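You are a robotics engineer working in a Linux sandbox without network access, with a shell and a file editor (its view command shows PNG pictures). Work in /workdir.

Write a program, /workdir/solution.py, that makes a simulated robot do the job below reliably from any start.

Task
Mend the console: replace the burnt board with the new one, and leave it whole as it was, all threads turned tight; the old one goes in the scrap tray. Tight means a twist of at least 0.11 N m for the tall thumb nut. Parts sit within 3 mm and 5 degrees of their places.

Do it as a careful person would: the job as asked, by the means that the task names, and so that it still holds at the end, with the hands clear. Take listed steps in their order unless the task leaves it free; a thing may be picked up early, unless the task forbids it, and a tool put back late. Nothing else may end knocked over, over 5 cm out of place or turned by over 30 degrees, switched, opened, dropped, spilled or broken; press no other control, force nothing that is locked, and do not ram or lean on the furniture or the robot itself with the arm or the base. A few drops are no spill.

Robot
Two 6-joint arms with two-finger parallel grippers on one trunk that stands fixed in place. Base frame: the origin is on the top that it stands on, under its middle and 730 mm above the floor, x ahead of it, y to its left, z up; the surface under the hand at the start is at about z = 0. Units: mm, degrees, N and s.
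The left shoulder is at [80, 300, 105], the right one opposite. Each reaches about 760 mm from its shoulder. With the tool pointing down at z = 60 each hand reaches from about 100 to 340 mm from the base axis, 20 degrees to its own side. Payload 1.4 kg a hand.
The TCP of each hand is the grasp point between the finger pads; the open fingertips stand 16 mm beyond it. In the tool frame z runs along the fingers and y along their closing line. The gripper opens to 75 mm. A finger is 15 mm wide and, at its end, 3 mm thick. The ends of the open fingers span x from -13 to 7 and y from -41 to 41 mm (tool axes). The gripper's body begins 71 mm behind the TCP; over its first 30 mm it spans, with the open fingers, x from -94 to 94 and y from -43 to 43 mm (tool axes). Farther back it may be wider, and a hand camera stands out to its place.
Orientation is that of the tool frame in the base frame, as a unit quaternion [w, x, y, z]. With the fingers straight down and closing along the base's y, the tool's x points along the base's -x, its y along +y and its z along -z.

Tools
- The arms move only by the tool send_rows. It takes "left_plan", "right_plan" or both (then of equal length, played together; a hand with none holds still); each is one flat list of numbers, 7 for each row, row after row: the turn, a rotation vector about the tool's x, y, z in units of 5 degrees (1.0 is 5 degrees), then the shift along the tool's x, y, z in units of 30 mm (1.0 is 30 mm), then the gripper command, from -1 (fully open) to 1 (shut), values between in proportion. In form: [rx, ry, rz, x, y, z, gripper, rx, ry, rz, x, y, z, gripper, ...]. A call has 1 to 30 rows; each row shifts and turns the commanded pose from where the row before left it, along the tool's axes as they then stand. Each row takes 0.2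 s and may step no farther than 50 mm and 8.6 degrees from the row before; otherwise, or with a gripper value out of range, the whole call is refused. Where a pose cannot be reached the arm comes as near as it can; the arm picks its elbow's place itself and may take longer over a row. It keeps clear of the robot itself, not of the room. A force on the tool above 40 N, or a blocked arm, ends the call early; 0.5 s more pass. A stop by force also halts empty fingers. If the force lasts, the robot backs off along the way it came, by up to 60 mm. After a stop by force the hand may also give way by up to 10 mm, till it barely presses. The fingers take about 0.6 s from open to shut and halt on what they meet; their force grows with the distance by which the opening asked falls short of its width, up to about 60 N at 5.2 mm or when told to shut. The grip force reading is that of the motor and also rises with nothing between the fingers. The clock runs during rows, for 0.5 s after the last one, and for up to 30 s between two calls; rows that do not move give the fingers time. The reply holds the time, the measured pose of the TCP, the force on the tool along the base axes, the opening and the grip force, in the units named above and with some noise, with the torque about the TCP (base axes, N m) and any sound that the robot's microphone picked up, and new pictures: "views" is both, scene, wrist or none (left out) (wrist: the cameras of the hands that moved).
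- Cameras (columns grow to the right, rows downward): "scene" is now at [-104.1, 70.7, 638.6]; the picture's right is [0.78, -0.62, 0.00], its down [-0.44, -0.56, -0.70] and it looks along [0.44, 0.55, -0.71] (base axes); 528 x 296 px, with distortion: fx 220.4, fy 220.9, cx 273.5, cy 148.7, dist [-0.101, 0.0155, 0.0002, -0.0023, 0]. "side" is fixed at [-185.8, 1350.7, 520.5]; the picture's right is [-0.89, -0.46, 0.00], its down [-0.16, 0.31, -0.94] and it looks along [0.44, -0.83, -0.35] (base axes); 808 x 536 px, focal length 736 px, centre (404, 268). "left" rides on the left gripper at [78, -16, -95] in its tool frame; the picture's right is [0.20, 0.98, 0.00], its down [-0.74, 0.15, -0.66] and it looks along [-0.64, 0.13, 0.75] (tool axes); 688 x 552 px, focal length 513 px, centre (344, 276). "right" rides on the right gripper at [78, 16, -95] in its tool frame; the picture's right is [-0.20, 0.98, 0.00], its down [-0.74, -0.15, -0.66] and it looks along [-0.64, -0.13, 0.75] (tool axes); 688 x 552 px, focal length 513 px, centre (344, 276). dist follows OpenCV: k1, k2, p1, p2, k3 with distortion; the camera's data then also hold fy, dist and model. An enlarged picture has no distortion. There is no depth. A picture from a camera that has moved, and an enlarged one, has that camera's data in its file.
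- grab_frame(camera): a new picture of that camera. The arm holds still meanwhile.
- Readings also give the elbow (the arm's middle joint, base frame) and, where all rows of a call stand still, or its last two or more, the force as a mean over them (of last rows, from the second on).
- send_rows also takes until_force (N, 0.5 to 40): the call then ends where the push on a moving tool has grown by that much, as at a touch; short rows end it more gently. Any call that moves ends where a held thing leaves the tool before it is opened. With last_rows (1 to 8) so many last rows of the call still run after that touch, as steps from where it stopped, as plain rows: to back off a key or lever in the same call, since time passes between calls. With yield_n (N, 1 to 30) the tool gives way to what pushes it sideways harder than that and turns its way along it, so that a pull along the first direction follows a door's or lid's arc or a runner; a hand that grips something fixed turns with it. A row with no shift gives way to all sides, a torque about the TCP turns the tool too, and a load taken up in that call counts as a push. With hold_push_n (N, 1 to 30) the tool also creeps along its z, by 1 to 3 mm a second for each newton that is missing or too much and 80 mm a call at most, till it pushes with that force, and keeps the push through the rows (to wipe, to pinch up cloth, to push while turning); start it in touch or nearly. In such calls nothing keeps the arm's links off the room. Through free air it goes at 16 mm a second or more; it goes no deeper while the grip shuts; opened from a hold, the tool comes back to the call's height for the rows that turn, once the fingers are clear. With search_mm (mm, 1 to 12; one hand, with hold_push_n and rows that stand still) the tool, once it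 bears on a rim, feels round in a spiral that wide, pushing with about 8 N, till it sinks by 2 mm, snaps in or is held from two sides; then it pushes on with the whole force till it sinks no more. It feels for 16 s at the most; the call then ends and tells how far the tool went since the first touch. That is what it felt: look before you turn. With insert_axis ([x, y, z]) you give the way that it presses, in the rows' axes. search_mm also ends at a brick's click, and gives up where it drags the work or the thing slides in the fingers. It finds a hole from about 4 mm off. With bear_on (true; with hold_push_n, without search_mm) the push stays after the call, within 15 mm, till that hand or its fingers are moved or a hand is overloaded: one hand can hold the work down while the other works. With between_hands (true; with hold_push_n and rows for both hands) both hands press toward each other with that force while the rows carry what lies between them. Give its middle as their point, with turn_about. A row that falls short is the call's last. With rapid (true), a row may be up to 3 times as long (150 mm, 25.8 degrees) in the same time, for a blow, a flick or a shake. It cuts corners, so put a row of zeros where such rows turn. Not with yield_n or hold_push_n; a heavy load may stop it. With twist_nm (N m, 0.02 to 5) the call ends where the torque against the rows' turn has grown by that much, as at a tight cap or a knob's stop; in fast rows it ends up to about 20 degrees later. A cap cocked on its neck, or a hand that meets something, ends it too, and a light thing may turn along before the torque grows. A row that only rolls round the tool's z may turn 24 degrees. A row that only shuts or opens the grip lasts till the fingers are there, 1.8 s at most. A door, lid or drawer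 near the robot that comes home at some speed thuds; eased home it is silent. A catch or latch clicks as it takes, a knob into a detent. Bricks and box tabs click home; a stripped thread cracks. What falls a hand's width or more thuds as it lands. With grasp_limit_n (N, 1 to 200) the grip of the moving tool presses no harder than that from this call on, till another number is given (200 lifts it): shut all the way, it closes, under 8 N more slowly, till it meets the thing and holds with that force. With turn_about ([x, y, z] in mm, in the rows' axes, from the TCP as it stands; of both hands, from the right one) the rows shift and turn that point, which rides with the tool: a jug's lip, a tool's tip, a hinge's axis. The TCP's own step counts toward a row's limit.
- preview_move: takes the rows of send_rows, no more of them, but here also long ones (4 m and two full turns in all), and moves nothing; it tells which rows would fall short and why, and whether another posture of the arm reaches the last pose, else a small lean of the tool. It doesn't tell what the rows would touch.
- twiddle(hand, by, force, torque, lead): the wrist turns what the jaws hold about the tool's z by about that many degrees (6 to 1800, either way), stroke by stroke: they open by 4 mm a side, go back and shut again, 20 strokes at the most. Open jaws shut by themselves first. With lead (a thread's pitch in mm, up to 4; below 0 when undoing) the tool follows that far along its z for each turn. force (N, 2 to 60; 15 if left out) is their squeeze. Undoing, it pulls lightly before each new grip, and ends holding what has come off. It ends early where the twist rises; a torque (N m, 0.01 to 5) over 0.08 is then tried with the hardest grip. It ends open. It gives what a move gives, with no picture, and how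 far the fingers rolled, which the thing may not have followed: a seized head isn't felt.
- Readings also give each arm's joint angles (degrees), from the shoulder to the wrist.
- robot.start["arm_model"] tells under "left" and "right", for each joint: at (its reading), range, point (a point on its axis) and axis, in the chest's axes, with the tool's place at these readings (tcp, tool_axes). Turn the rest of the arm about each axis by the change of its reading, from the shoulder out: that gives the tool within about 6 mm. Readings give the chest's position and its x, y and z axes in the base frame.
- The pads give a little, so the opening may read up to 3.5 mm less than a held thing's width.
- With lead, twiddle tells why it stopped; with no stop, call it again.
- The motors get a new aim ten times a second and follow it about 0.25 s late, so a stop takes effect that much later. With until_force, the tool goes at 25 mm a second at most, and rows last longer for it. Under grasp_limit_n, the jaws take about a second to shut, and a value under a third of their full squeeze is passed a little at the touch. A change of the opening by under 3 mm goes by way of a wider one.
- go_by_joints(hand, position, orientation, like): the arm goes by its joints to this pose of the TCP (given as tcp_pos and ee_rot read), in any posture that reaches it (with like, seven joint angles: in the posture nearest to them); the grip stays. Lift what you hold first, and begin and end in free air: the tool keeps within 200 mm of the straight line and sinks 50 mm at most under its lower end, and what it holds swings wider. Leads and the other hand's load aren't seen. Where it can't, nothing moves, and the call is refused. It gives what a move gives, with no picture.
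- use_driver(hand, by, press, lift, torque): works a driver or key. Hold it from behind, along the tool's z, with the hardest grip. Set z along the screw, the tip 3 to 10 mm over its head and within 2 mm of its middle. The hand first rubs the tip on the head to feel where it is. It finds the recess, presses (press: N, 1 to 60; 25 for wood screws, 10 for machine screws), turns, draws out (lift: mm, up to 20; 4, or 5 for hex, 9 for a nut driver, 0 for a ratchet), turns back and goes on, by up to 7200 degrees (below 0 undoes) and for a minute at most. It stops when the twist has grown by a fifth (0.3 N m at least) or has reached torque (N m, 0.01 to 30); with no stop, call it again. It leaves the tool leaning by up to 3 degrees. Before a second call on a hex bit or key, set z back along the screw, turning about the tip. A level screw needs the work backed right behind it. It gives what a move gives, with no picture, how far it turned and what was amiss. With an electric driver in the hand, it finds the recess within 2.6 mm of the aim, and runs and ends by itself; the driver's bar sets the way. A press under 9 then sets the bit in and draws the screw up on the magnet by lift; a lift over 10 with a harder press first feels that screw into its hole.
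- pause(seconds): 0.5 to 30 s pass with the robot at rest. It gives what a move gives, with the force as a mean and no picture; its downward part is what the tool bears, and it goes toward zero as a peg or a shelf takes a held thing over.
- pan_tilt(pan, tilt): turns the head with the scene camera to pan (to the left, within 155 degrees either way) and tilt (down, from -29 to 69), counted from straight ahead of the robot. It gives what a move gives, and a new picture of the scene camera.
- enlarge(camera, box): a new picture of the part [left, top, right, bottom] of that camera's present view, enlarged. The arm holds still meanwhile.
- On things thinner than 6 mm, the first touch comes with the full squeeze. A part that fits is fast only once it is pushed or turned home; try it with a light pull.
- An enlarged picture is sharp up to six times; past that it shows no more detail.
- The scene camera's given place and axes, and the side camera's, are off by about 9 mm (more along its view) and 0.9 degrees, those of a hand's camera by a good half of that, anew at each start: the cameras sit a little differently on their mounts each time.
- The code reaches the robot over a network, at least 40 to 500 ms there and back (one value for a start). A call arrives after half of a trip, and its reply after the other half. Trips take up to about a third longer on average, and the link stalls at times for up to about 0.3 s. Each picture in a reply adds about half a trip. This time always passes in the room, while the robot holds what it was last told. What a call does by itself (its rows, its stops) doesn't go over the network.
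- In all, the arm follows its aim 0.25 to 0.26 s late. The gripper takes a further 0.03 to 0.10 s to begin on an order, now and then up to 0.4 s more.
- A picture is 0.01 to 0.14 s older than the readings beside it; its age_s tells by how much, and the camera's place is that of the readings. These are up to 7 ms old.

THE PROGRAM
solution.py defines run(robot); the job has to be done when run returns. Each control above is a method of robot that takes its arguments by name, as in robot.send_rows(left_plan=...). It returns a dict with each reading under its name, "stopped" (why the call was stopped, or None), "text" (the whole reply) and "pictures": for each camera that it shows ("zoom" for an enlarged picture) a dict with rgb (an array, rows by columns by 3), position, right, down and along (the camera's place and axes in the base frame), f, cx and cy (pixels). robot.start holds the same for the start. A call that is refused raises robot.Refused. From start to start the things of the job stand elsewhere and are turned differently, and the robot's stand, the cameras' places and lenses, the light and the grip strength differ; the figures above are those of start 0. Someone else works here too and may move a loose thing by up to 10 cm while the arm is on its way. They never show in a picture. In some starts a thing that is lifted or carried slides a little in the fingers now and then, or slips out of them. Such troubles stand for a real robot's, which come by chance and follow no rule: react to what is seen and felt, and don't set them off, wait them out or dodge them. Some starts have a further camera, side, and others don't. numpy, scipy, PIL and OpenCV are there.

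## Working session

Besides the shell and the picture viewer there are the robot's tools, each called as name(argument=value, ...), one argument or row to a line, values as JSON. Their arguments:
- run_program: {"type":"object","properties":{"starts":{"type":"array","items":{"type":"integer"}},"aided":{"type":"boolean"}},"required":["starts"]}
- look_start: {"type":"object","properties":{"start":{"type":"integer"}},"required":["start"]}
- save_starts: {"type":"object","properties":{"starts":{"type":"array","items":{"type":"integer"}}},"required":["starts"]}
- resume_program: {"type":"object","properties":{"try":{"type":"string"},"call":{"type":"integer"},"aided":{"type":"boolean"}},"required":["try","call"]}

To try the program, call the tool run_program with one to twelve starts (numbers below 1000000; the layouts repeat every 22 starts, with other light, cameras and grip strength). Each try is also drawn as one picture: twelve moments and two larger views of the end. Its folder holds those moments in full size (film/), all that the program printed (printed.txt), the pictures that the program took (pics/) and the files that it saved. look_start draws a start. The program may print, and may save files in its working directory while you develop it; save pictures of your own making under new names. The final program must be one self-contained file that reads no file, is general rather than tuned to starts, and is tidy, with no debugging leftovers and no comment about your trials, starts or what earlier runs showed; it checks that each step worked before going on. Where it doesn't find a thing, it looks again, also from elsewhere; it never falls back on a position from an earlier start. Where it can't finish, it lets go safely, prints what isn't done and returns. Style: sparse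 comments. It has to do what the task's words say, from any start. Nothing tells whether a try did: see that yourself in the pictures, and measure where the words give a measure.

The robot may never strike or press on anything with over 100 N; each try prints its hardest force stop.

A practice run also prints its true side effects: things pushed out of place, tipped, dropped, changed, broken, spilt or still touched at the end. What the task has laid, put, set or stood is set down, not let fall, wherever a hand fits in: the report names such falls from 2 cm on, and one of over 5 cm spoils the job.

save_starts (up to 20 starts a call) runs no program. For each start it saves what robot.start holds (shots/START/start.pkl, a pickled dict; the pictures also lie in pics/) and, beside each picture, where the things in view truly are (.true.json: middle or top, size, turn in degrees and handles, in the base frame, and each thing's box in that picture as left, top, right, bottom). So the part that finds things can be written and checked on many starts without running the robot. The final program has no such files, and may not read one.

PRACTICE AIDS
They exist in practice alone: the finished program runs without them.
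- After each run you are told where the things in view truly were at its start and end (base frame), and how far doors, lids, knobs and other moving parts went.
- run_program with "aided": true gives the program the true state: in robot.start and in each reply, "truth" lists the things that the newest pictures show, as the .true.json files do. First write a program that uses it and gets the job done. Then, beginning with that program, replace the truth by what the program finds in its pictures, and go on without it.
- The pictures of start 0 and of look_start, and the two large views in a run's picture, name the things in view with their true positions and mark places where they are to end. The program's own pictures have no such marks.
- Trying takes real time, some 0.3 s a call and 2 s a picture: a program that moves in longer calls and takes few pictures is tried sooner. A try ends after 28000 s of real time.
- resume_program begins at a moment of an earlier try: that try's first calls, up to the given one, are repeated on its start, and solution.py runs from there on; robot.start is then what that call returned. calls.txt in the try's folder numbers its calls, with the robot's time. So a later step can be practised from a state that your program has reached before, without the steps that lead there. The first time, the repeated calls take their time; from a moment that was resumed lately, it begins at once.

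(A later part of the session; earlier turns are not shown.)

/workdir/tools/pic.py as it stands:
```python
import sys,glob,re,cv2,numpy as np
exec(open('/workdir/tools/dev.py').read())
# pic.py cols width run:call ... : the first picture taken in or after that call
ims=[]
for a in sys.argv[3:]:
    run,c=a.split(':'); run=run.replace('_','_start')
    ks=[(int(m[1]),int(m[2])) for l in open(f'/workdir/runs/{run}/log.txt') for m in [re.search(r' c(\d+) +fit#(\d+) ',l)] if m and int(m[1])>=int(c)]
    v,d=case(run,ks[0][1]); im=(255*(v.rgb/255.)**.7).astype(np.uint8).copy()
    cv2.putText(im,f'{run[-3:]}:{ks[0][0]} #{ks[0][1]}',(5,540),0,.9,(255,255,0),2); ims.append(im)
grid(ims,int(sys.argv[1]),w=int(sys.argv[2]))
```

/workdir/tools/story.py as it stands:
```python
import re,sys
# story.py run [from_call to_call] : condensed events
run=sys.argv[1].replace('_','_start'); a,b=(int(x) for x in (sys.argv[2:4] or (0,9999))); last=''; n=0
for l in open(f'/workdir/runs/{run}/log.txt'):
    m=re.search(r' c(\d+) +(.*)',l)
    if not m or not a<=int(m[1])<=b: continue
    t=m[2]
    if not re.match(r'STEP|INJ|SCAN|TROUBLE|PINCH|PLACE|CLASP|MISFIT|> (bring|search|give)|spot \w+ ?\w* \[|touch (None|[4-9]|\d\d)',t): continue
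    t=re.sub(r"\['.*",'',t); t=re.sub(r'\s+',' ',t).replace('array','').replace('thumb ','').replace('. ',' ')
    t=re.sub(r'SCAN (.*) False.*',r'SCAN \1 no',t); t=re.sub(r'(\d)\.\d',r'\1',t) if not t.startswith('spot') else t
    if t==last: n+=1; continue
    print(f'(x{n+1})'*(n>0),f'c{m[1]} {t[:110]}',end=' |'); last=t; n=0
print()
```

View /workdir/view/a.png

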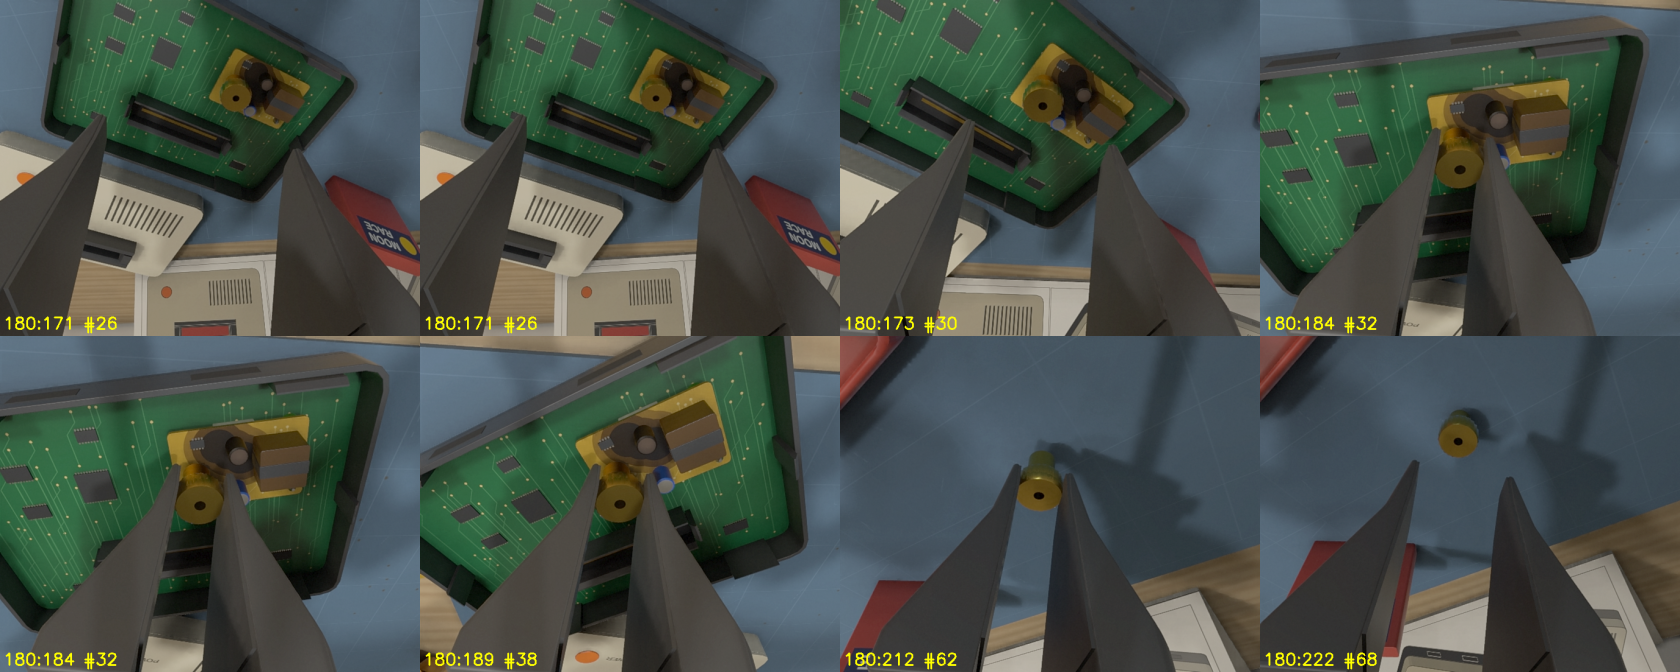

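```bash
cd /workdir && python3 tools/story.py 029_175 150 2000 | fold -w 230 | head -30; echo; python3 tools/story.py 029_171 380 2000 | fold -w 230 | head -12; echo;  python3 tools/story.py 029_176 200 2000 | fold -w 230 | head -12
```

```text
 c166 PLACE nut [315 375 6 104] tilt 0 lean 0 | c166 INJECTED drop nut 5 8 | c168 TROUBLE the nut has slipped from the fingers  | c172 SCAN nut no |(x2) c176 SCAN nut True tilt 79 dir -151 [372 326 22] | c176 STEP 3 undo the nut |
 c177 PINCH nut (([363, 322, 34, 11, -33, -7]), 'w 20 theta 45 room 0', ([-2, 0, 15])) | c181 SCAN nut no | c183 SCAN nut True tilt 81 dir -137 [369 336 19 ] | c184 PINCH nut (([358, 325, 34 , 42, -25, -23]), 'w 18 theta 44 room 0
', ([-5, 0, 21])) | c186 PINCH nut (([374 , 339, 32, 50, 0 , 0 ]), 'w 26 theta 81 room 0', ([-3, -4, 10 ])) | c188 PINCH nut (([365, 332, 31, 40, 0 , 0 ]), 'w 26 theta 81 room 1', ([-3, -2, 10])) | c190 PINCH nut (([374, 334 , 32,
 99, -4, 28]), 'w 18 theta 51 room -0', ([-2, 0, 12])) | c193 PINCH nut (([363, 319, 31, 57, -18, -29 ]), 'w 20 theta 46 room -0', ([-3, -0, 16 ])) | c197 SCAN nut no | c199 SCAN nut True tilt 79 dir -136 [369 336 18] | c200 PINCH
 nut (([360, 327, 29 , 44, -24, -24]), 'w 18 theta 42 room -0', ([-1, 0, 17])) | c211 CLASP nut False False 18 | c212 PINCH nut (([360, 327, 29, 48, -23 , -25]), 'w 18 theta 42 room 0', ([-1, 0 , 18 ])) | c216 SCAN nut no |(x2) c2
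20 SCAN nut True tilt 79 dir -119 [373 336 20] | c221 PINCH nut (([364, 322 , 30, 56, -18, -28]), 'w 18 theta 43 room -0', ([-0, -0, 21])) | c229 CLASP nut True False 18 | c233 PLACE nut [ 255 255 6 -107] tilt 1 lean 42 | c246 SCA
N nut no |(x2) c250 SCAN nut True tilt 81 dir -106 [309 310 13] | c250 STEP 4 put the burnt board in the scrap tray | c265 INJECTED drop burnt board 4 14 | c267 TROUBLE the burnt board has slipped from the fingers  | c271 SCAN bur
nt board True tilt 13 dir 141 [329 329 34] | c271 STEP 4 put the burnt board in the scrap tray | c296 STEP 5 fit the new board | c305 INJECTED drop new board 16 18 | c307 TROUBLE the new board has slipped from the fingers  | c311 
MISFIT new board None | c313 SCAN new board True tilt 23 dir 164 [349 297 29] | c313 STEP 5 fit the new board | c340 MISFIT new board [ 2 -0 3 -0 0 0] | c342 MISFIT new board [ 0 0 0 -0 0 0] | c342 STEP 6 turn the nut tight | c342
 > bring nut | c343 PINCH nut (([308 , 306 , 28, 69, -7, -20]), 'w 17 theta 59 room -0', ([-6, 0, 12])) | c347 SCAN nut True tilt 80 dir 156 [304 313 21] | c347 > bring nut | c348 PINCH nut (([299, 315, 32 , -31, -29, 17]), 'w 18 
theta 43 room -0', ([-2, 0, 11])) | c350 > bring nut | c351 PINCH nut (([319, 347, 30, 58, 15, 24]), 'w 19 theta 50 room -1', ([5, 0, 8])) | c353 > bring nut | c354 PINCH nut (([296, 301 , 34, 69, -11, -32]), 'w 18 theta 43 room 0
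', ([-4, 0, 13])) | c365 CLASP nut True False 18 | c368 PLACE nut [ 435 135 6 -116] tilt 1 lean 42 | c368 INJECTED drop nut 7 17 | c370 TROUBLE the nut has slipped from the fingers  | c374 SCAN nut no |(x3) c378 > search  | c384 s
pot nut [ 525.2 -151.5 6 -114.3] 0.58 | c386 spot nut [ 426.8 539.3 6 -129.3] 0.57 | c388 spot nut [ 529.2 -150.3 6 -118.2] 0.58 | c393 spot nut [ 267.5 472.7 6 -118.9] 0.73 | c395 SCAN nut no |(x3) c399 > search  | c404 spot nut 
[ 412.1 -249.1 6 -114.2] 0.62 | c406 spot nut [ 398.9 -166.6 6 -117.1] 0.62 | c408 spot nut [ 504.3 -131.6 6 -121.5] 0.6 | c413 spot nut [ 516 263 6 -114.6] 0.58 | c415 spot nut [ 266.7 474.1 6 -119.2] 0.74 | c417 SCAN nut no |(x3
) c421 TROUBLE the hand does not find the nut  | c425 SCAN nut True tilt 80 dir 111 [290 488 19 ] | c425 STEP 6 turn the nut tight | c425 > bring nut | c426 PINCH nut (([288, 493, 24, -58, -18, 29]), 'w 19 theta 44 room -10', ([ 2
, -1, 9])) | c430 SCAN nut no |(x3) c434 > search  | c439 spot nut [289.2 301.3 6 120 ] 0.73 | c441 SCAN nut no |(x2) c445 SCAN nut True tilt 80 dir -95 [292 303 20] | c445 > bring nut | c446 PINCH nut (([292, 301, 31, -96, -2, -2
1]), 'w 18 theta 58 room -0', ([-1, 0, 9])) | c462 SCAN nut True tilt 80 dir -90 [291 306 21] | c462 > bring nut | c463 PINCH nut (([291, 299, 34, -87, 1, -28]), 'w 18 theta 50 room -0', ([-3, -0, 12])) | c478 SCAN nut True tilt 7
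9 dir -93 [291 306 22] | c478 > bring nut | c479 PINCH nut (([290, 299, 32 , -96, -2, -21]), 'w 18 theta 57 room -0', ([ 0 , 0, 14])) | c489 CLASP nut True False 18 | c494 PLACE nut [450 259 8 -98] tilt 25 lean 32 | c500 touch 113
9116432285949 | c507 SCAN nut True tilt 80 dir -91 [393 269 22] | c507 > bring nut | c507 PINCH nut (([393, 256, 37, -94, -1, -21]), 'w 18 theta 58 room 1', ([-4, -0, 20])) | c515 CLASP nut True False 18 | c519 PLACE nut [464 303 
7 -83] tilt 16 lean 42 | c520 TROUBLE the nut has slipped from the fingers  | c524 SCAN nut True tilt 80 dir -64 [427 282 12] | c524 STEP 6 turn the nut tight | c524 > bring nut | c524 PINCH nut (([427, 281, 24, -5, -0 , -0 ]), 'w
 26 theta 80 room 2', ([-2, -0, 12])) | c537 SCAN nut True tilt 80 dir -89 [430 292 12] | c537 > bring nut | c537 PINCH nut (([431, 283, 26, 98, 4, -34]), 'w 18 theta 44 room -0', ([-5, 0 , 14])) | c554 SCAN nut True tilt 80 dir -
94 [429 289 12] | c554 > bring nut | c554 PINCH nut (([429, 275, 26, 85, -2, -28]), 'w 18 theta 50 room -1', ([-3, 0, 21])) | c570 CLASP nut True False 18 | c574 PLACE nut [464 301 6 -75] tilt 7 lean 42 | c587 SCAN nut True tilt 8
1 dir -81 [435 296 13] | c587 > bring nut | c587 PINCH nut (([437, 282, 27 , -80, 5, -34 ]), 'w 18 theta 44 room 3', ([-4, -0 , 20])) | c604 SCAN nut True tilt 80 dir -81 [434 296 12] | c604 > bring nut | c604 PINCH nut (([436, 28
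1, 27, -84, 3, -34]), 'w 18 theta 43 room 3', ([-4, 0, 21])) | c618 SCAN nut no |(x2) c622 SCAN nut True tilt 80 dir -86 [431 280 12] | c622 > bring nut | c622 PINCH nut (([432, 266, 26, -83, 4, -34]), 'w 18 theta 43 room 1', ([-4
, -0, 19])) | c639 SCAN nut True tilt 80 dir -75 [434 292 12] | c639 > bring nut | c639 PINCH nut (([437, 277, 25, 97, 4, -34]), 'w 18 theta 44 room 2', ([-3, 0, 20])) | c656 SCAN nut True tilt 81 dir -81 [434 290 12] | c656 > bri
ng nut | c656 PINCH nut (([436, 280 , 25, -84, 3, -34]), 'w 18 theta 44 room 2', ([-3, 0, 16])) | c673 SCAN nut True tilt 80 dir -73 [434 291 13] | c673 > bring nut | c673 PINCH nut (([437, 282, 25, -73, 8, -27]), 'w 18 theta 50 r
oom 3', ([-2, 0, 16])) | c690 SCAN nut True tilt 82 dir -84 [434 289 12] | c690 > bring nut | c690 PINCH nut (([436, 277, 25, 97, 4, -34]), 'w 18 theta 45 room 2', ([-4 , 0, 18])) | c692 > bring nut | c692 PINCH nut (([460, 324, 2
6, 5, -21, -2 ]), 'w 18 theta 60 room 2', ([-3 , 0, 17])) | c709 SCAN nut True tilt 80 dir -79 [434 287 12] | c709 > bring nut | c709 PINCH nut (([435, 278 , 24, -82, 4, -34]), 'w 18 theta 44 room 2', ([-3, 0, 15])) | c726 SCAN nu
t True tilt 82 dir -97 [434 288 13] | c726 TROUBLE the fingers do not get hold of the nut  | c726 STEP 6 turn the nut tight | c726 > bring nut | c726 PINCH nut (([434, 274, 24, -81 , 5, -34]), 'w 19 theta 47 room 1', ([-2, 0, 19])
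) | c743 SCAN nut True tilt 82 dir -95 [434 287 12] | c743 > bring nut | c743 PINCH nut (([432, 274, 28 , 86, -1, -28]), 'w 18 theta 52 room 1', ([-5, 0, 20])) | c752 CLASP nut True False 18 | c756 PLACE nut [464 268 7 89] tilt 9 

 c403 MISFIT new board [ 0 -0 0 -0 0 -0 ] | c403 STEP 6 turn the nut tight | c403 > bring nut | c404 PINCH nut (([268, 317, 25, -30, 18, -11 ]), 'w 18 theta 60 room 2', ([-3, 0, 8])) | c414 CLASP nut True False 18 | c780 PLACE nut
 [ 452 156 10 -106] tilt 41 lean 18 | c780 INJECTED drop nut 9 18 | c782 TROUBLE the nut has slipped from the fingers  | c786 SCAN nut no |(x3) c790 > search  | c796 spot nut [ 515.7 -168.2 6 -82.5] 0.61 | c798 spot nut [446.8 477
.3 6 -74 ] 0.61 | c800 spot nut [ 369.7 -288 6 -95.2] 0.63 | c805 spot nut [253.7 521.1 6 -92.1] 0.68 | c807 SCAN nut no |(x3) c811 > search  | c816 spot nut [ 452.5 481 6 -100.5] 0.62 | c818 spot nut [ 370.8 -287.3 6 -100.6] 0.62
 | c820 spot nut [ 527.1 -155.1 6 -90.2] 0.61 | c825 spot nut [254.9 521.5 6 -96 ] 0.69 | c827 SCAN nut no |(x3) c831 TROUBLE the hand does not find the nut  | c835 SCAN nut no |(x3) c839 > search  | c844 spot nut [449.5 483.1 6 -
99.6] 0.61 | c846 spot nut [ 254.9 521.8 6 -100 ] 0.67 | c848 SCAN nut no |(x3) c852 > search  | c857 spot nut [ 450.5 483.3 6 -109.4] 0.65 | c859 spot nut [ 254.6 521.7 6 -105 ] 0.69 | c861 SCAN nut no |(x3) c865 TROUBLE the hand
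 does not find the nut  | c869 SCAN nut no |(x3) c873 > search  | c878 spot nut [ 451.2 483 6 -114.8] 0.63 | c880 spot nut [ 255.3 521.8 6 -102.7] 0.67 | c882 SCAN nut no |(x3) c886 > search  | c891 spot nut [ 450.4 483.7 6 -106.9
] 0.63 | c893 spot nut [254.1 521 6 -99.9] 0.68 | c895 SCAN nut no |(x3) c899 TROUBLE the hand does not find the nut  | c903 SCAN nut no |(x3) c907 > search  | c912 spot nut [ 450.6 483 6 -105.4] 0.62 | c914 spot nut [ 254.9 521.8
 6 -104.4] 0.68 | c916 SCAN nut no |(x3) c920 > search  | c925 spot nut [ 450.3 482.6 6 -113.6] 0.62 | c927 spot nut [ 253.7 520.6 6 -111.9] 0.66 | c929 spot nut [332.1 283.2 6 -94.6] 0.67 | c931 SCAN nut no |(x3) c935 TROUBLE the
 hand does not find the nut  | c939 SCAN nut no |(x2) c943 SCAN nut True tilt 82 dir -82 [328 286 14] | c943 STEP 6 turn the nut tight | c943 > bring nut | c944 PINCH nut (([329, 282, 23, -88 , 1 , -28]), 'w 19 theta 52 room -0', 
([-0, 0, 9])) | c961 SCAN nut no | c963 SCAN nut True tilt 0 dir 170 [328 270 30] | c967 SCAN nut no |(x2) c971 SCAN nut True tilt 81 dir -84 [326 285 17] | c971 > bring nut | c972 PINCH nut (([327, 277, 30, -85, 2, -28]), 'w 18 t
heta 51 room -0', ([-3, 0 , 15])) | c976 SCAN nut no | c978 SCAN nut True tilt 0 dir -77 [328 270 30 ] | c982 SCAN nut no |(x2) c986 SCAN nut True tilt 81 dir -84 [327 286 17] | c986 > bring nut | c987 PINCH nut (([328, 279, 30 , 
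100, 5, -28]), 'w 18 theta 52 room 0', ([-3, -0, 12])) | c992 SCAN nut no | c994 SCAN nut True tilt 0 dir 145 [328 270 29] | c998 SCAN nut no |(x2) c1002 SCAN nut True tilt 81 dir -86 [326 285 16] | c1002 > bring nut | c1003 PINCH

 c201 SCAN nut no | c203 SCAN nut True tilt 80 dir -130 [359 303 23] | c203 PINCH nut (([355, 299, 37, 47, -19, -21 ]), 'w 17 theta 50 room 1', ([-5, 0, 12])) | c205 PINCH nut (([358, 310, 37 , 73, 8, 27]), 'w 18 theta 50 room -0'
, ([-2, 0, 21 ])) | c207 PINCH nut (([342, 299, 36, 65, -9 , -19]), 'w 19 theta 59 room 1', ([-2, 0, 18])) | c223 CLASP nut True False 19 | c262 PLACE nut [ 287 394 8 -108 ] tilt 27 lean 32 | c282 SCAN nut True tilt 0 dir -101 [28
8 396 19] | c282 STEP 4 put the burnt board in the scrap tray | c295 CLASP burnt board False True 19 |(x2) c349 TROUBLE stopped in row 2 (left hand): the held thing left the tool; the commanded pose is now the measured one | c349 
STEP 4 put the burnt board in the scrap tray | c429 CLASP burnt board False True 19 |(x7) c481 TROUBLE the fingers do not get hold of the burnt board  | c481 STEP 4 put the burnt board in the scrap tray | c492 CLASP burnt board Fa
lse True 19 |(x12) c587 TROUBLE the fingers do not get hold of the burnt board  | c587 STEP 4 put the burnt board in the scrap tray | c598 CLASP burnt board False True 19 |(x9) c679 TROUBLE stopped in row 1 (left hand): the held t
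hing left the tool; the commanded pose is now the measured one | c679 STEP 4 put the burnt board in the scrap tray | c693 CLASP burnt board False True 19 |(x12) c788 TROUBLE the fingers do not get hold of the burnt board  | c788 S
TEP 4 put the burnt board in the scrap tray | c799 CLASP burnt board False True 19 |(x12) c903 TROUBLE the fingers do not get hold of the burnt board  | c903 > give_up |
```

```bash
cd /workdir && awk '/ c282 STEP/,/ c352 /' runs/029_start176/log.txt | cut -c1-200 | grep -v "fit#.*NONE" | head -70; python3 tools/pic.py 4 420 029_176:170 029_176:203 029_176:284 029_176:287 029_176:290 029_176:298 029_176:352 029_176:420
```

```text
 566.0 c282 STEP 4 put the burnt board in the scrap tray
 566.0 c282  > hunt left scrap tray
 569.4 c283     mv go 10 [253.3 571.7 136.1  53.4  -0.2  -0.5] err [-1.2  1.9  1.1  0.5 -0.1 -0.8] F [-1.1 -3.8 -2.1] M 0.01 gap 74.8
 569.4 c284   see scrap tray [257.1 619.2   6.  -89.9]  29.2 bend [-1.   3.7]
 572.8 c285     mv go 11 [367.7 366.5  79.5  89.    1.1   0.5] err [-2.4 -2.1 -5.6 -0.4  1.1 -0.8] F [ 1.  -0.3  1.5] M -0.06 gap 49.9
 572.8 c286   fit#64 console 0.79 [-3.  -5.2 -4.  -1.1  1.  -0.6]
 572.8 c286   see console [398.2 316.3   6.  -90.7]  4.3 bend [-2.2  2.9]
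 574.7 c287     mv go 3 [368.1 370.1  58.5  89.7  -0.3   0.2] err [ 1.2 -0.6  2.  -0.2 -0.3  0.4] F [-0.1  0.6  0.8] M 0.0 gap 40.0
 574.7 c288   fit#65 console 0.80 [-1.   0.9 -0.6  0.   0.3  0.5]
 574.7 c288   see console [399.1 317.1   5.7 -90.2]  1.3 bend [-2.4  3. ]
 577.0 c289     mv go 5 [363.8 371.4  46.   89.7   0.9  -0.2] err [-3.5  0.2  5.8  0.2  0.9  0. ] F [-1.4 -0.1  6.1] M 0.01 gap 40.0
 578.1 c290     mv settle 1 [362.9 370.5  45.4  89.7   1.    0.2] err [-4.4 -0.7  5.2 -0.2  1.   0. ] F [ 0.9  0.7 12. ] M -0.06 gap 40.0
 579.2 c291     mv settle 1 [362.9 370.2  45.3  89.7   0.9   0.1] err [-4.4 -1.   5.1 -0.1  0.9  0. ] F [-0.1  2.4 13.6] M -0.02 gap 40.0
 580.4 c292     mv settle 1 [362.9 370.1  45.   89.7   0.8   0.2] err [-4.4 -1.1  4.8 -0.2  0.8 -0. ] F [ 0.9  2.8 14.5] M -0.05 gap 40.0
 582.5 c293    grip (0, 40) 25.5 [359.  362.3  49.8  89.9   1.    2.3]
 583.6 c294    grip (39.5,) 39.4 [364.2 365.1  32.2  90.    0.8   2. ]
 585.1 c295     mv go 4 [366.2 365.3  52.5  90.    0.9   2.2] err [ 2.   0.2 -9.7 -0.2  0.2 -0. ] F [ 0.9  1.  -1.5] M -0.03 gap 39.4
 585.1 c295   CLASP burnt board False True 19.5
 586.5 c296     mv go 3 [370.4 370.6  78.3  90.1  -0.6   0.2] err [ 3.1 -0.6 -3.9 -0.2 -0.7  0.3] F [ 0.7  0.4 -0.8] M -0.03 gap 50.2
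 586.5 c297   fit#66 console 0.64 [-2.7  5.4 -1.9  0.9  0.8 -0.3]
 586.5 c297   see console [404.4 319.8   3.7 -90.5]  6.0 bend [-2.4  3. ]
 590.1 c298     mv go 4 [372.1 374.1  51.3  89.9   0.3   0.1] err [-0.8  0.1 -2.9 -0.1  0.3  0.4] F [ 0.1 -0.1  4.2] M 0.01 gap 39.7
 590.1 c299   fit#67 console 0.78 [ 0.8 -3.7  1.   0.2  0.   0.4]
 590.1 c299   see console [400.6 319.    4.7 -90.1]  4.0 bend [-2.4  3.2]
 592.2 c300     mv go 4 [372.  374.1  52.8  89.7  -1.7  -0.6] err [ 3.3  1.1 13.6  0.6 -1.7 -0.3] F [1.4 1.2 8.5] M 0.0 gap 39.7
 594.7 c302    grip (24.5,) 24.9 [373.7 374.2  53.2  89.7  -2.1  -0.7]
 596.2 c303     mv go 4 [375.8 378.8  48.7  90.2  -2.3  -1.2] err [ 7.1  5.8  9.5  1.2 -2.2  0.2] F [ 0.8  1.6 11.8] M -0.08 gap 24.9
 598.5 c305    grip (24.5,) 24.9 [376.1 378.6  50.3  90.2  -2.4  -1.2]
 600.2 c306     mv go 5 [370.3 372.6  73.9  89.9   0.2   0.1] err [ 1.6 -0.4 -7.3 -0.1  0.2  0. ] F [ 0.   0.2 -2.1] M -0.02 gap 24.9
 600.2 c306  > hunt left console
 604.5 c307     mv go 17 [370.3 316.5 128.1   3.5   1.3  -0.1] err [-0.3 -0.8 -6.9  0.1  1.3  0.4] F [-3.7 -0.3 -2. ] M 0.06 gap 75.1
 604.5 c308   fit#68 console 0.80 [ 7.2 -0.4  0.3  0.2 -0.7  0. ]
 604.5 c308   see console [399.7 313.3   4.9 -90.1]  5.8 bend [-1.7  3.3]
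 609.6 c309     mv go 17 [365.5 364.8  77.1  89.5   0.8   0.3] err [-2.3 -2.5 -4.3 -0.3  0.8 -0.4] F [0.7 0.7 1.5] M -0.02 gap 49.9
 609.6 c310   fit#69 console 0.75 [-5.6 -0.8  1.6 -0.2  0.6 -0.1]
 609.6 c310   see console [399.2 318.2   7.  -90.2]  4.9 bend [-2.3  3.3]
 611.6 c311     mv go 3 [366.3 370.7  55.9  89.5   0.3   0.3] err [-1.  -1.6 -1.6 -0.3  0.3 -0.3] F [-0.1 -0.6  0.9] M 0.02 gap 39.7
 612.7 c312     mv settle 1 [370.5 372.9  58.4  89.9  -0.7  -0.1] err [ 3.2  0.6  0.9  0.1 -0.7  0.1] F [ 0.1 -0.8 -1.6] M -0.08 gap 39.7
 613.8 c313     mv settle 1 [367.7 372.8  57.7  89.8  -0.   -0.1] err [0.4 0.5 0.2 0.1 0.  0. ] F [3.3 0.9 0.4] M 0.02 gap 39.7
 613.8 c314   fit#70 console 0.81 [-1.7  2.  -0.1  0.1  0.1  0.2]
 613.8 c314   see console [401.1 319.8   6.9 -90.1]  2.5 bend [-2.3  3.4]
 616.2 c315     mv go 5 [371.  373.9  50.   89.8  -0.7   0.1] err [ 1.9  0.1  8.6 -0.1 -0.7 -0.2] F [0.9 1.1 9.9] M -0.01 gap 39.7
 618.9 c317    grip (24.5,) 24.4 [367.4 373.7  50.9  89.8   0.2   0.2]
 620.2 c318     mv go 3 [368.8 374.6  49.6  89.8  -0.2  -0.2] err [-0.3  0.8  8.2  0.2 -0.1 -0.2] F [-1.1  2.5 11.5] M -0.06 gap 24.4
 622.5 c320    grip (24.5,) 24.4 [370.4 379.6  49.3  90.1  -0.5  -1.4]
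 624.2 c321     mv go 5 [370.  375.1  77.7  90.4  -0.1  -0.5] err [ 0.9  1.3 -5.7  0.5 -0.2  0.5] F [-1.1  0.3 -1.7] M 0.0 gap 24.4
 624.2 c321  > hunt left console
 628.4 c322     mv go 17 [371.9 318.4 126.5   3.7   0.8   0.1] err [ 0.8  0.3 -8.5 -0.1  0.8  0.4] F [-3.  -0.3 -0.7] M 0.04 gap 74.8
 628.4 c323   fit#71 console 0.79 [ 8.1  0.6 -1.6  0.3 -0.7 -0.1]
 628.4 c323   see console [401.  313.2   5.1 -90.2]  6.6 bend [-1.6  3.7]
 633.2 c324     mv go 17 [368.  364.9  78.1  89.3   0.7   0.3] err [-1.2 -2.4 -3.5 -0.3  0.7 -0.6] F [ 1.1 -0.3  1.1] M -0.02 gap 49.9
 633.2 c325   fit#72 console 0.72 [-5.5 -3.4  0.5 -0.8  0.5 -0.2]
 633.2 c325   see console [398.7 318.2   6.4 -90.3]  5.5 bend [-2.2  3. ]
 636.6 c326     mv go 3 [368.  371.9  55.1  89.4  -0.2   0.3] err [ 1.  -0.4 -1.8 -0.3 -0.2 -0.4] F [ 0.2 -0.9  1.9] M 0.01 gap 40.0
 636.6 c327   fit#73 console 0.76 [-1.2  2.1 -1.   0.3  0.1  0.2]
 636.6 c327   see console [400.5 319.2   5.3 -90.1]  2.1 bend [-2.3  3.3]
 638.7 c328     mv go 4 [364.3 370.1  47.   89.9   0.9   1.2] err [-4.2 -3.2  7.2 -1.2  0.9 -0.1] F [ 0.3 -1.3  9.1] M -0.02 gap 40.0
 641.2 c330    grip (24.5,) 24.1 [360.3 368.2  48.9  89.7   1.8   1.5]
 642.7 c331     mv go 4 [359.6 368.5  46.6  89.8   1.9   1.3] err [-8.9 -4.8  6.8 -1.3  1.9 -0.1] F [-1.3 -0.6 10.7] M -0.01 gap 24.1
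 643.8 c332     mv settle 1 [359.6 368.2  46.3  89.8   1.8   1.2] err [-8.9 -5.1  6.5 -1.3  1.8 -0.1] F [-1.   0.3 13.9] M -0.03 gap 24.1
 645.0 c333     mv settle 1 [359.6 368.6  46.2  89.8   1.9   1.3] err [-8.9 -4.7  6.4 -1.3  1.9 -0.1] F [-0.6 -0.3 16.8] M -0.04 gap 24.1
 646.1 c334     mv settle 1 [359.8 367.3  45.9  89.7   1.9   1.3] err [-8.7 -6.   6.1 -1.3  1.9 -0.2] F [-0.6  0.7 18.1] M -0.1 gap 24.1
 648.8 c335    grip (0, 40) 0.0 [370.4 372.5  48.7  90.   -1.3  -0.1]
 650.1 c336    grip (39.5,) 39.7 [386.6 376.2  51.1  91.1  -4.8  -0.6]
 651.9 c337     mv go 4 [386.8 380.5  69.7  91.2  -4.   -1.7] err [  0.2   4.3 -11.4   1.1   0.8   0.2] F [-0.4 -0.9 -0.7] M -0.02 gap 40.0
 651.9 c337   CLASP burnt board False True 19.5
 653.0 c338     mv go 2 [370.  374.8  74.5  90.2  -0.1  -0.4] err [ 1.5  1.5 -7.3  0.4 -0.1  0.3] F [-0.1  0.7 -1.1] M 0.0 gap 49.9
 653.0 c339   fit#74 console 0.77 [ 0.3  3.6  1.3  0.7  0.4 -0.1]
 653.0 c339   see console [403.3 318.5   6.6 -90.2]  2.9 bend [-2.5  4.1]
 654.9 c340     mv go 3 [369.  373.1  48.8  89.8   1.3   0.3] err [-2.4  0.5 -8.3 -0.2  1.3  0. ] F [ 1.  -0.7  0.9] M 0.06 gap 38.9
```

View /workdir/view/a.png

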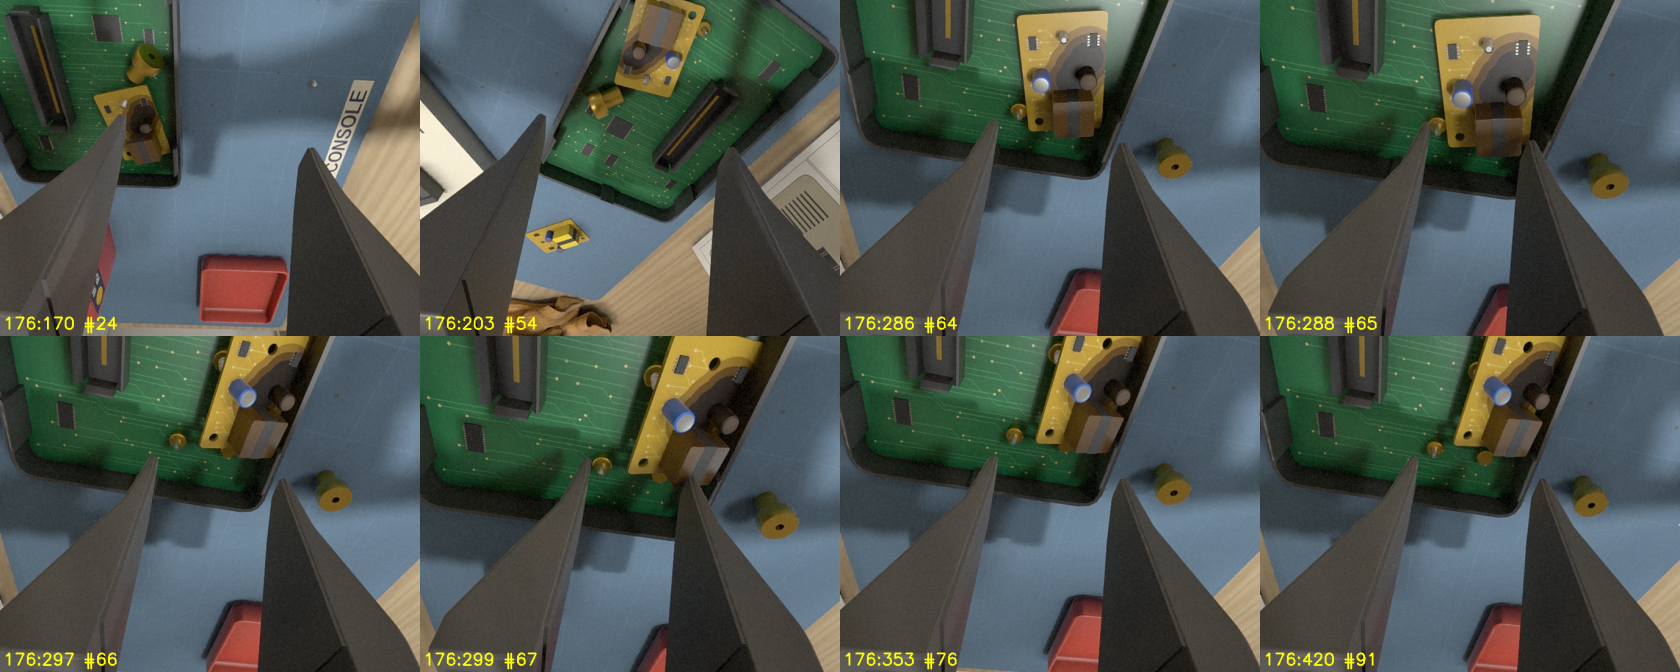

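```bash
cd /workdir && awk '/ c229 /,/ c251 /' runs/029_start175/log.txt | cut -c1-190 | grep -v "fit#.*NONE" | head -40; awk '/ c537 /,/ c556 /' runs/029_start175/log.txt | cut -c1-190 | grep -v "fit#.*NONE" | head -40;  python3 tools/pic.py 4 420 029_175:176 029_175:223 029_175:234 029_175:243 029_175:250 029_175:524 029_175:539 029_175:542
```

```text
 487.7 c229    grip (0, 30) 20.7 [360.6 323.9  30.7  56.5 -17.6 -29.7]
 487.7 c229   CLASP thumb nut True False 18.7
 488.7 c230     mv go 2 [360.6 323.8  31.7  56.9 -17.5 -29.7] err [ 0.  -0.1 -7.  -0.  -0.1  0.3] F [ 0.3  3.1 -7.2] M 0.15 gap 20.7
 490.1 c231     mv go 4 [361.2 323.5  36.1  56.7 -17.2 -29.7] err [  0.6  -0.4 -10.6  -0.1   0.3   0.3] F [ 2.5  2.2 -9.1] M 0.13 gap 20.7
 491.1 c232     mv go 2 [361.2 323.4  36.1  56.7 -17.2 -29.7] err [ 0.6 -0.5 -6.6 -0.1  0.3  0.3] F [ 1.5  1.8 -7.5] M 0.21 gap 20.7
 491.1 c232  > put_aside left
 491.1 c233  spot for thumb nut [ 255.   255.     6.  -107.9]
 491.1 c233   PLACE thumb nut [ 255.   255.1    6.1 -107.9] tilt 1 lean 42
 496.7 c234     mv go 23 [293.9 300.4  40.4  64.6  -0.6  28.6] err [ 37.4  38.3 -11.8  10.3 -11.1   0.2] F [ 5.3 15.8 12.7] M -0.17 gap 21.8
 496.7 c235   HELD off [ 36.  -90.1 -14.2   8.6  13.6  -8.7] inhand [-7.4  0.7 -4.1  4.  42.3  1.9]
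 500.0 c237     mv go 11 [293.1 296.9  39.1  64.6  -0.3  29.9] err [ 36.6  34.8 -10.2   8.9 -10.6   0.4] F [ 5.8 17.2 12.4] M -0.3 gap 21.8
 501.4 c238     mv touch 1 [291.5 290.1  35.7  64.7   0.5  32.1] err [35.  28.  -0.4  6.4 -9.6  0.9] F [ 3.7 20.1 20. ] M -0.28 gap 22.1
 502.8 c239     mv touch 1 [291.2 288.9  35.7  64.6   0.5  32.4] err [34.7 26.8  2.6  6.  -9.6  1. ] F [ 2.6 20.6 22.5] M -0.19 gap 21.8
 502.8 c239    touch 0.1327346596044947
 505.1 c241    grip (38.4,) 38.4 [288.9 285.8  34.5  63.5   1.   32.4]
 506.7 c242     mv go 5 [288.1 284.7  64.3  63.4   1.1  32.5] err [-0.8 -1.1 -4.2 -0.1  0.1 -0.1] F [-1.2 -0.1 -1. ] M -0.02 gap 38.4
 506.7 c242  > recover left thumb nut
 508.1 c243     mv go 4 [288.8 284.6  88.7  63.1   0.8  32.2] err [ 0.7 -0.1 -0.6  0.3 -0.4 -0.1] F [-1.  -0.5 -0.2] M -0.05 gap 38.4
 509.3 c244    grip (60,) 59.5 [287.8 283.8  89.6  63.3   1.   32.4]
 509.3 c244  > hunt left thumb nut
 514.1 c245     mv go 21 [262.2 278.5 136.8  -4.5  -0.5   1.3] err [-0.9 -7.5  1.8 -1.3 -0.5 -0.5] F [ 0.2  0.4 -1.6] M 0.01 gap 74.5
 514.1 c246   SCAN thumb nut False tilt 0 dir -0 [293.  283.9  17. ]
 520.4 c247     mv go 15 [283.7 252.8 135.4  67.5  -0.3   0.2] err [-2.1 -2.   0.4 -0.3 -0.3 -1.2] F [-0.5 -0.2 -1.1] M 0.01 gap 74.5
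 520.4 c248   SCAN thumb nut False tilt 0 dir -0 [293.  283.9  17. ]
 529.7 c249     mv go 27 [290.8 313.7 130.4 -76.3   0.8   0.1] err [ 0.9 -0.  -4.6 -0.1  0.8  0.3] F [-1.1  1.1 -0.7] M 0.05 gap 74.5
 529.7 c250   fit#83 thumb nut@77 0.71 [  8.6   8.9 -32.    0.9  -0.1   0. ]
 529.7 c250   see console [ 408.2  292.3    4.8 -119.5]  None bend [-0.8 -2.8]
 529.7 c250   fit#85 thumb nut@77 0.70 [-0.5 -0.2  0.4 -0.3  0.7 -0. ]
 529.7 c250   see thumb nut [ 312.5  320.6   11.3 -105.8] tilt 81 0.4 bend [-0.8 -2.8]
 529.7 c250   SCAN thumb nut True tilt 81 dir -106 [309.4 310.2  13.1]
 529.7 c250 STEP 4 put the burnt board in the scrap tray
 529.7 c250  > hunt left scrap tray
 539.2 c251     mv go 22 [245.  470.5 134.3  42.4  -0.1  -0.2] err [ 0.8 -0.5 -0.7  0.2 -0.1 -0.5] F [-1.2 -1.4 -1.7] M -0.01 gap 74.5
1131.6 c537   fit#236 thumb nut@77 0.69 [ 0.9 11.6 -4.9 39.6 -0.5 -5.2]
1131.6 c537   fit#237 thumb nut@77 0.72 [12.1 10.6 -7.3 29.4  0.6 -0. ]
1131.6 c537   see console [ 341.2  279.8    6.8 -101.9]  None bend [-0.8 -2.5]
1131.6 c537   fit#239 thumb nut@77 0.70 [ 0.2 -0.  -0.7 -3.5  0.2 -0. ]
1131.6 c537   see thumb nut [430.2 303.2  10.7 -81.9] tilt 80 1.3 bend [-0.8 -2.5]
1131.6 c537   SCAN thumb nut True tilt 80 dir -89 [430.4 292.3  12.6]
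1131.6 c537  > bring thumb nut
1131.6 c537   PINCH thumb nut (array([431.3, 283.6,  26.8,  98.1,   4.9, -34.1]), 'w 18.1 theta 44 room -0.5', array([-5.7,  0. , 14.8]))
1144.1 c538     mv go 21 [425.9 283.2  61.5  96.3   5.7 -33.6] err [-5.4 -0.4 -7.3 -0.5  2.2 -0.2] F [0.4 1.  0.4] M -0.01 gap 50.0
1144.1 c539   see thumb nut [430.2 303.2  10.7 -81.9] tilt 80 None bend [-0.8 -2.5]
1146.2 c540     mv go 3 [430.4 282.9  48.   97.5   4.8 -34.2] err [-0.9 -0.7  5.2  0.   0.3 -0.5] F [ 1.4 -1.3  7.3] M 0.02 gap 30.9
1147.2 c541     mv settle 1 [430.2 283.9  47.5  97.8   4.9 -34.4] err [-1.1  0.3  4.7  0.2  0.2 -0.2] F [ 2.4 -3.5  9.9] M 0.03 gap 30.9
1148.2 c542     mv settle 1 [430.3 283.9  47.3  97.8   4.9 -34.4] err [-1.   0.3  4.5  0.2  0.2 -0.2] F [ 2.2 -2.1 12.2] M 0.04 gap 30.9
1149.2 c543     mv settle 1 [430.2 283.8  47.2  97.8   4.8 -34.4] err [-1.1  0.2  4.4  0.3  0.1 -0.3] F [ 2.1 -2.4 13.5] M 0.0 gap 30.9
1150.1 c544     mv settle 1 [430.1 283.9  47.2  98.1   4.8 -34.3] err [-1.2  0.3  4.4  0.2 -0.  -0.1] F [ 3.6 -3.8 14. ] M 0.06 gap 30.9
1150.1 c545   see thumb nut [430.2 303.2  10.7 -81.9] tilt 80 None bend [-0.8 -2.5]
1152.3 c546     mv go 6 [429.9 283.7  46.6  97.8   3.9 -34.6] err [-1.4  0.1 19.8  0.4 -0.6 -0.9] F [ 1.9 -4.3 19.8] M 0.17 gap 30.9
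1154.5 c548    grip (np.float64(23.12820284506793),) 22.4 [428.4 284.4  43.1  97.8   3.9 -34.5]
1156.0 c549     mv go 5 [428.9 284.1  40.8  98.3   3.9 -34.5] err [-2.4  0.5 14.   0.3 -0.8 -0.5] F [-1.3 -3.5 15.9] M -0.04 gap 22.4
1158.0 c551    grip (np.float64(23.12820284506793),) 22.4 [429.  284.5  41.7  98.3   3.9 -34.5]
1159.4 c552     mv go 4 [433.7 283.6  57.2  99.3   4.3 -33.2] err [  2.4  -0.  -11.6  -0.8  -0.4   0.9] F [-0.3 -0.6 -2.2] M 0.02 gap 22.8
1159.4 c552  > hunt left thumb nut
1164.3 c553     mv go 21 [402.2 301.7 126.2   1.5  -0.6   0.6] err [ 2.  -1.2 -8.8 -0.5  0.1  1. ] F [-0.4 -0.3 -2.2] M 0.03 gap 74.5
1164.3 c554   fit#243 thumb nut@77 0.69 [ 2.2  1.3  2.8 12.5  0.2  0. ]
1164.3 c554   fit#244 thumb nut@77 0.68 [14.6  2.2 -0.  13.9  0.2 -0.1]
1164.3 c554   see console [ 341.2  279.8    6.8 -101.9]  None bend [-0.8 -2.5]
1164.3 c554   fit#246 thumb nut@77 0.70 [ 0.6 -0.1 -0.4 -0.8 -0.5  0. ]
1164.3 c554   see thumb nut [430.7 300.4  10.4 -82.3] tilt 80 0.4 bend [-0.8 -2.5]
1164.3 c554   SCAN thumb nut True tilt 80 dir -94 [429.9 289.6  12.4]
1164.3 c554  > bring thumb nut
1164.3 c554   PINCH thumb nut (array([429.2, 275.2,  26.4,  85.8,  -2.1, -28.6]), 'w 18.4 theta 50 room -1.2', array([-3.6,  0.3, 21.3]))
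1175.7 c555     mv go 17 [428.2 273.2  52.8  85.7  -0.5 -28. ] err [ -1.   -2.  -15.6  -0.7   1.4   0.7] F [0.5 0.5 1.4] M 0.03 gap 49.6
```

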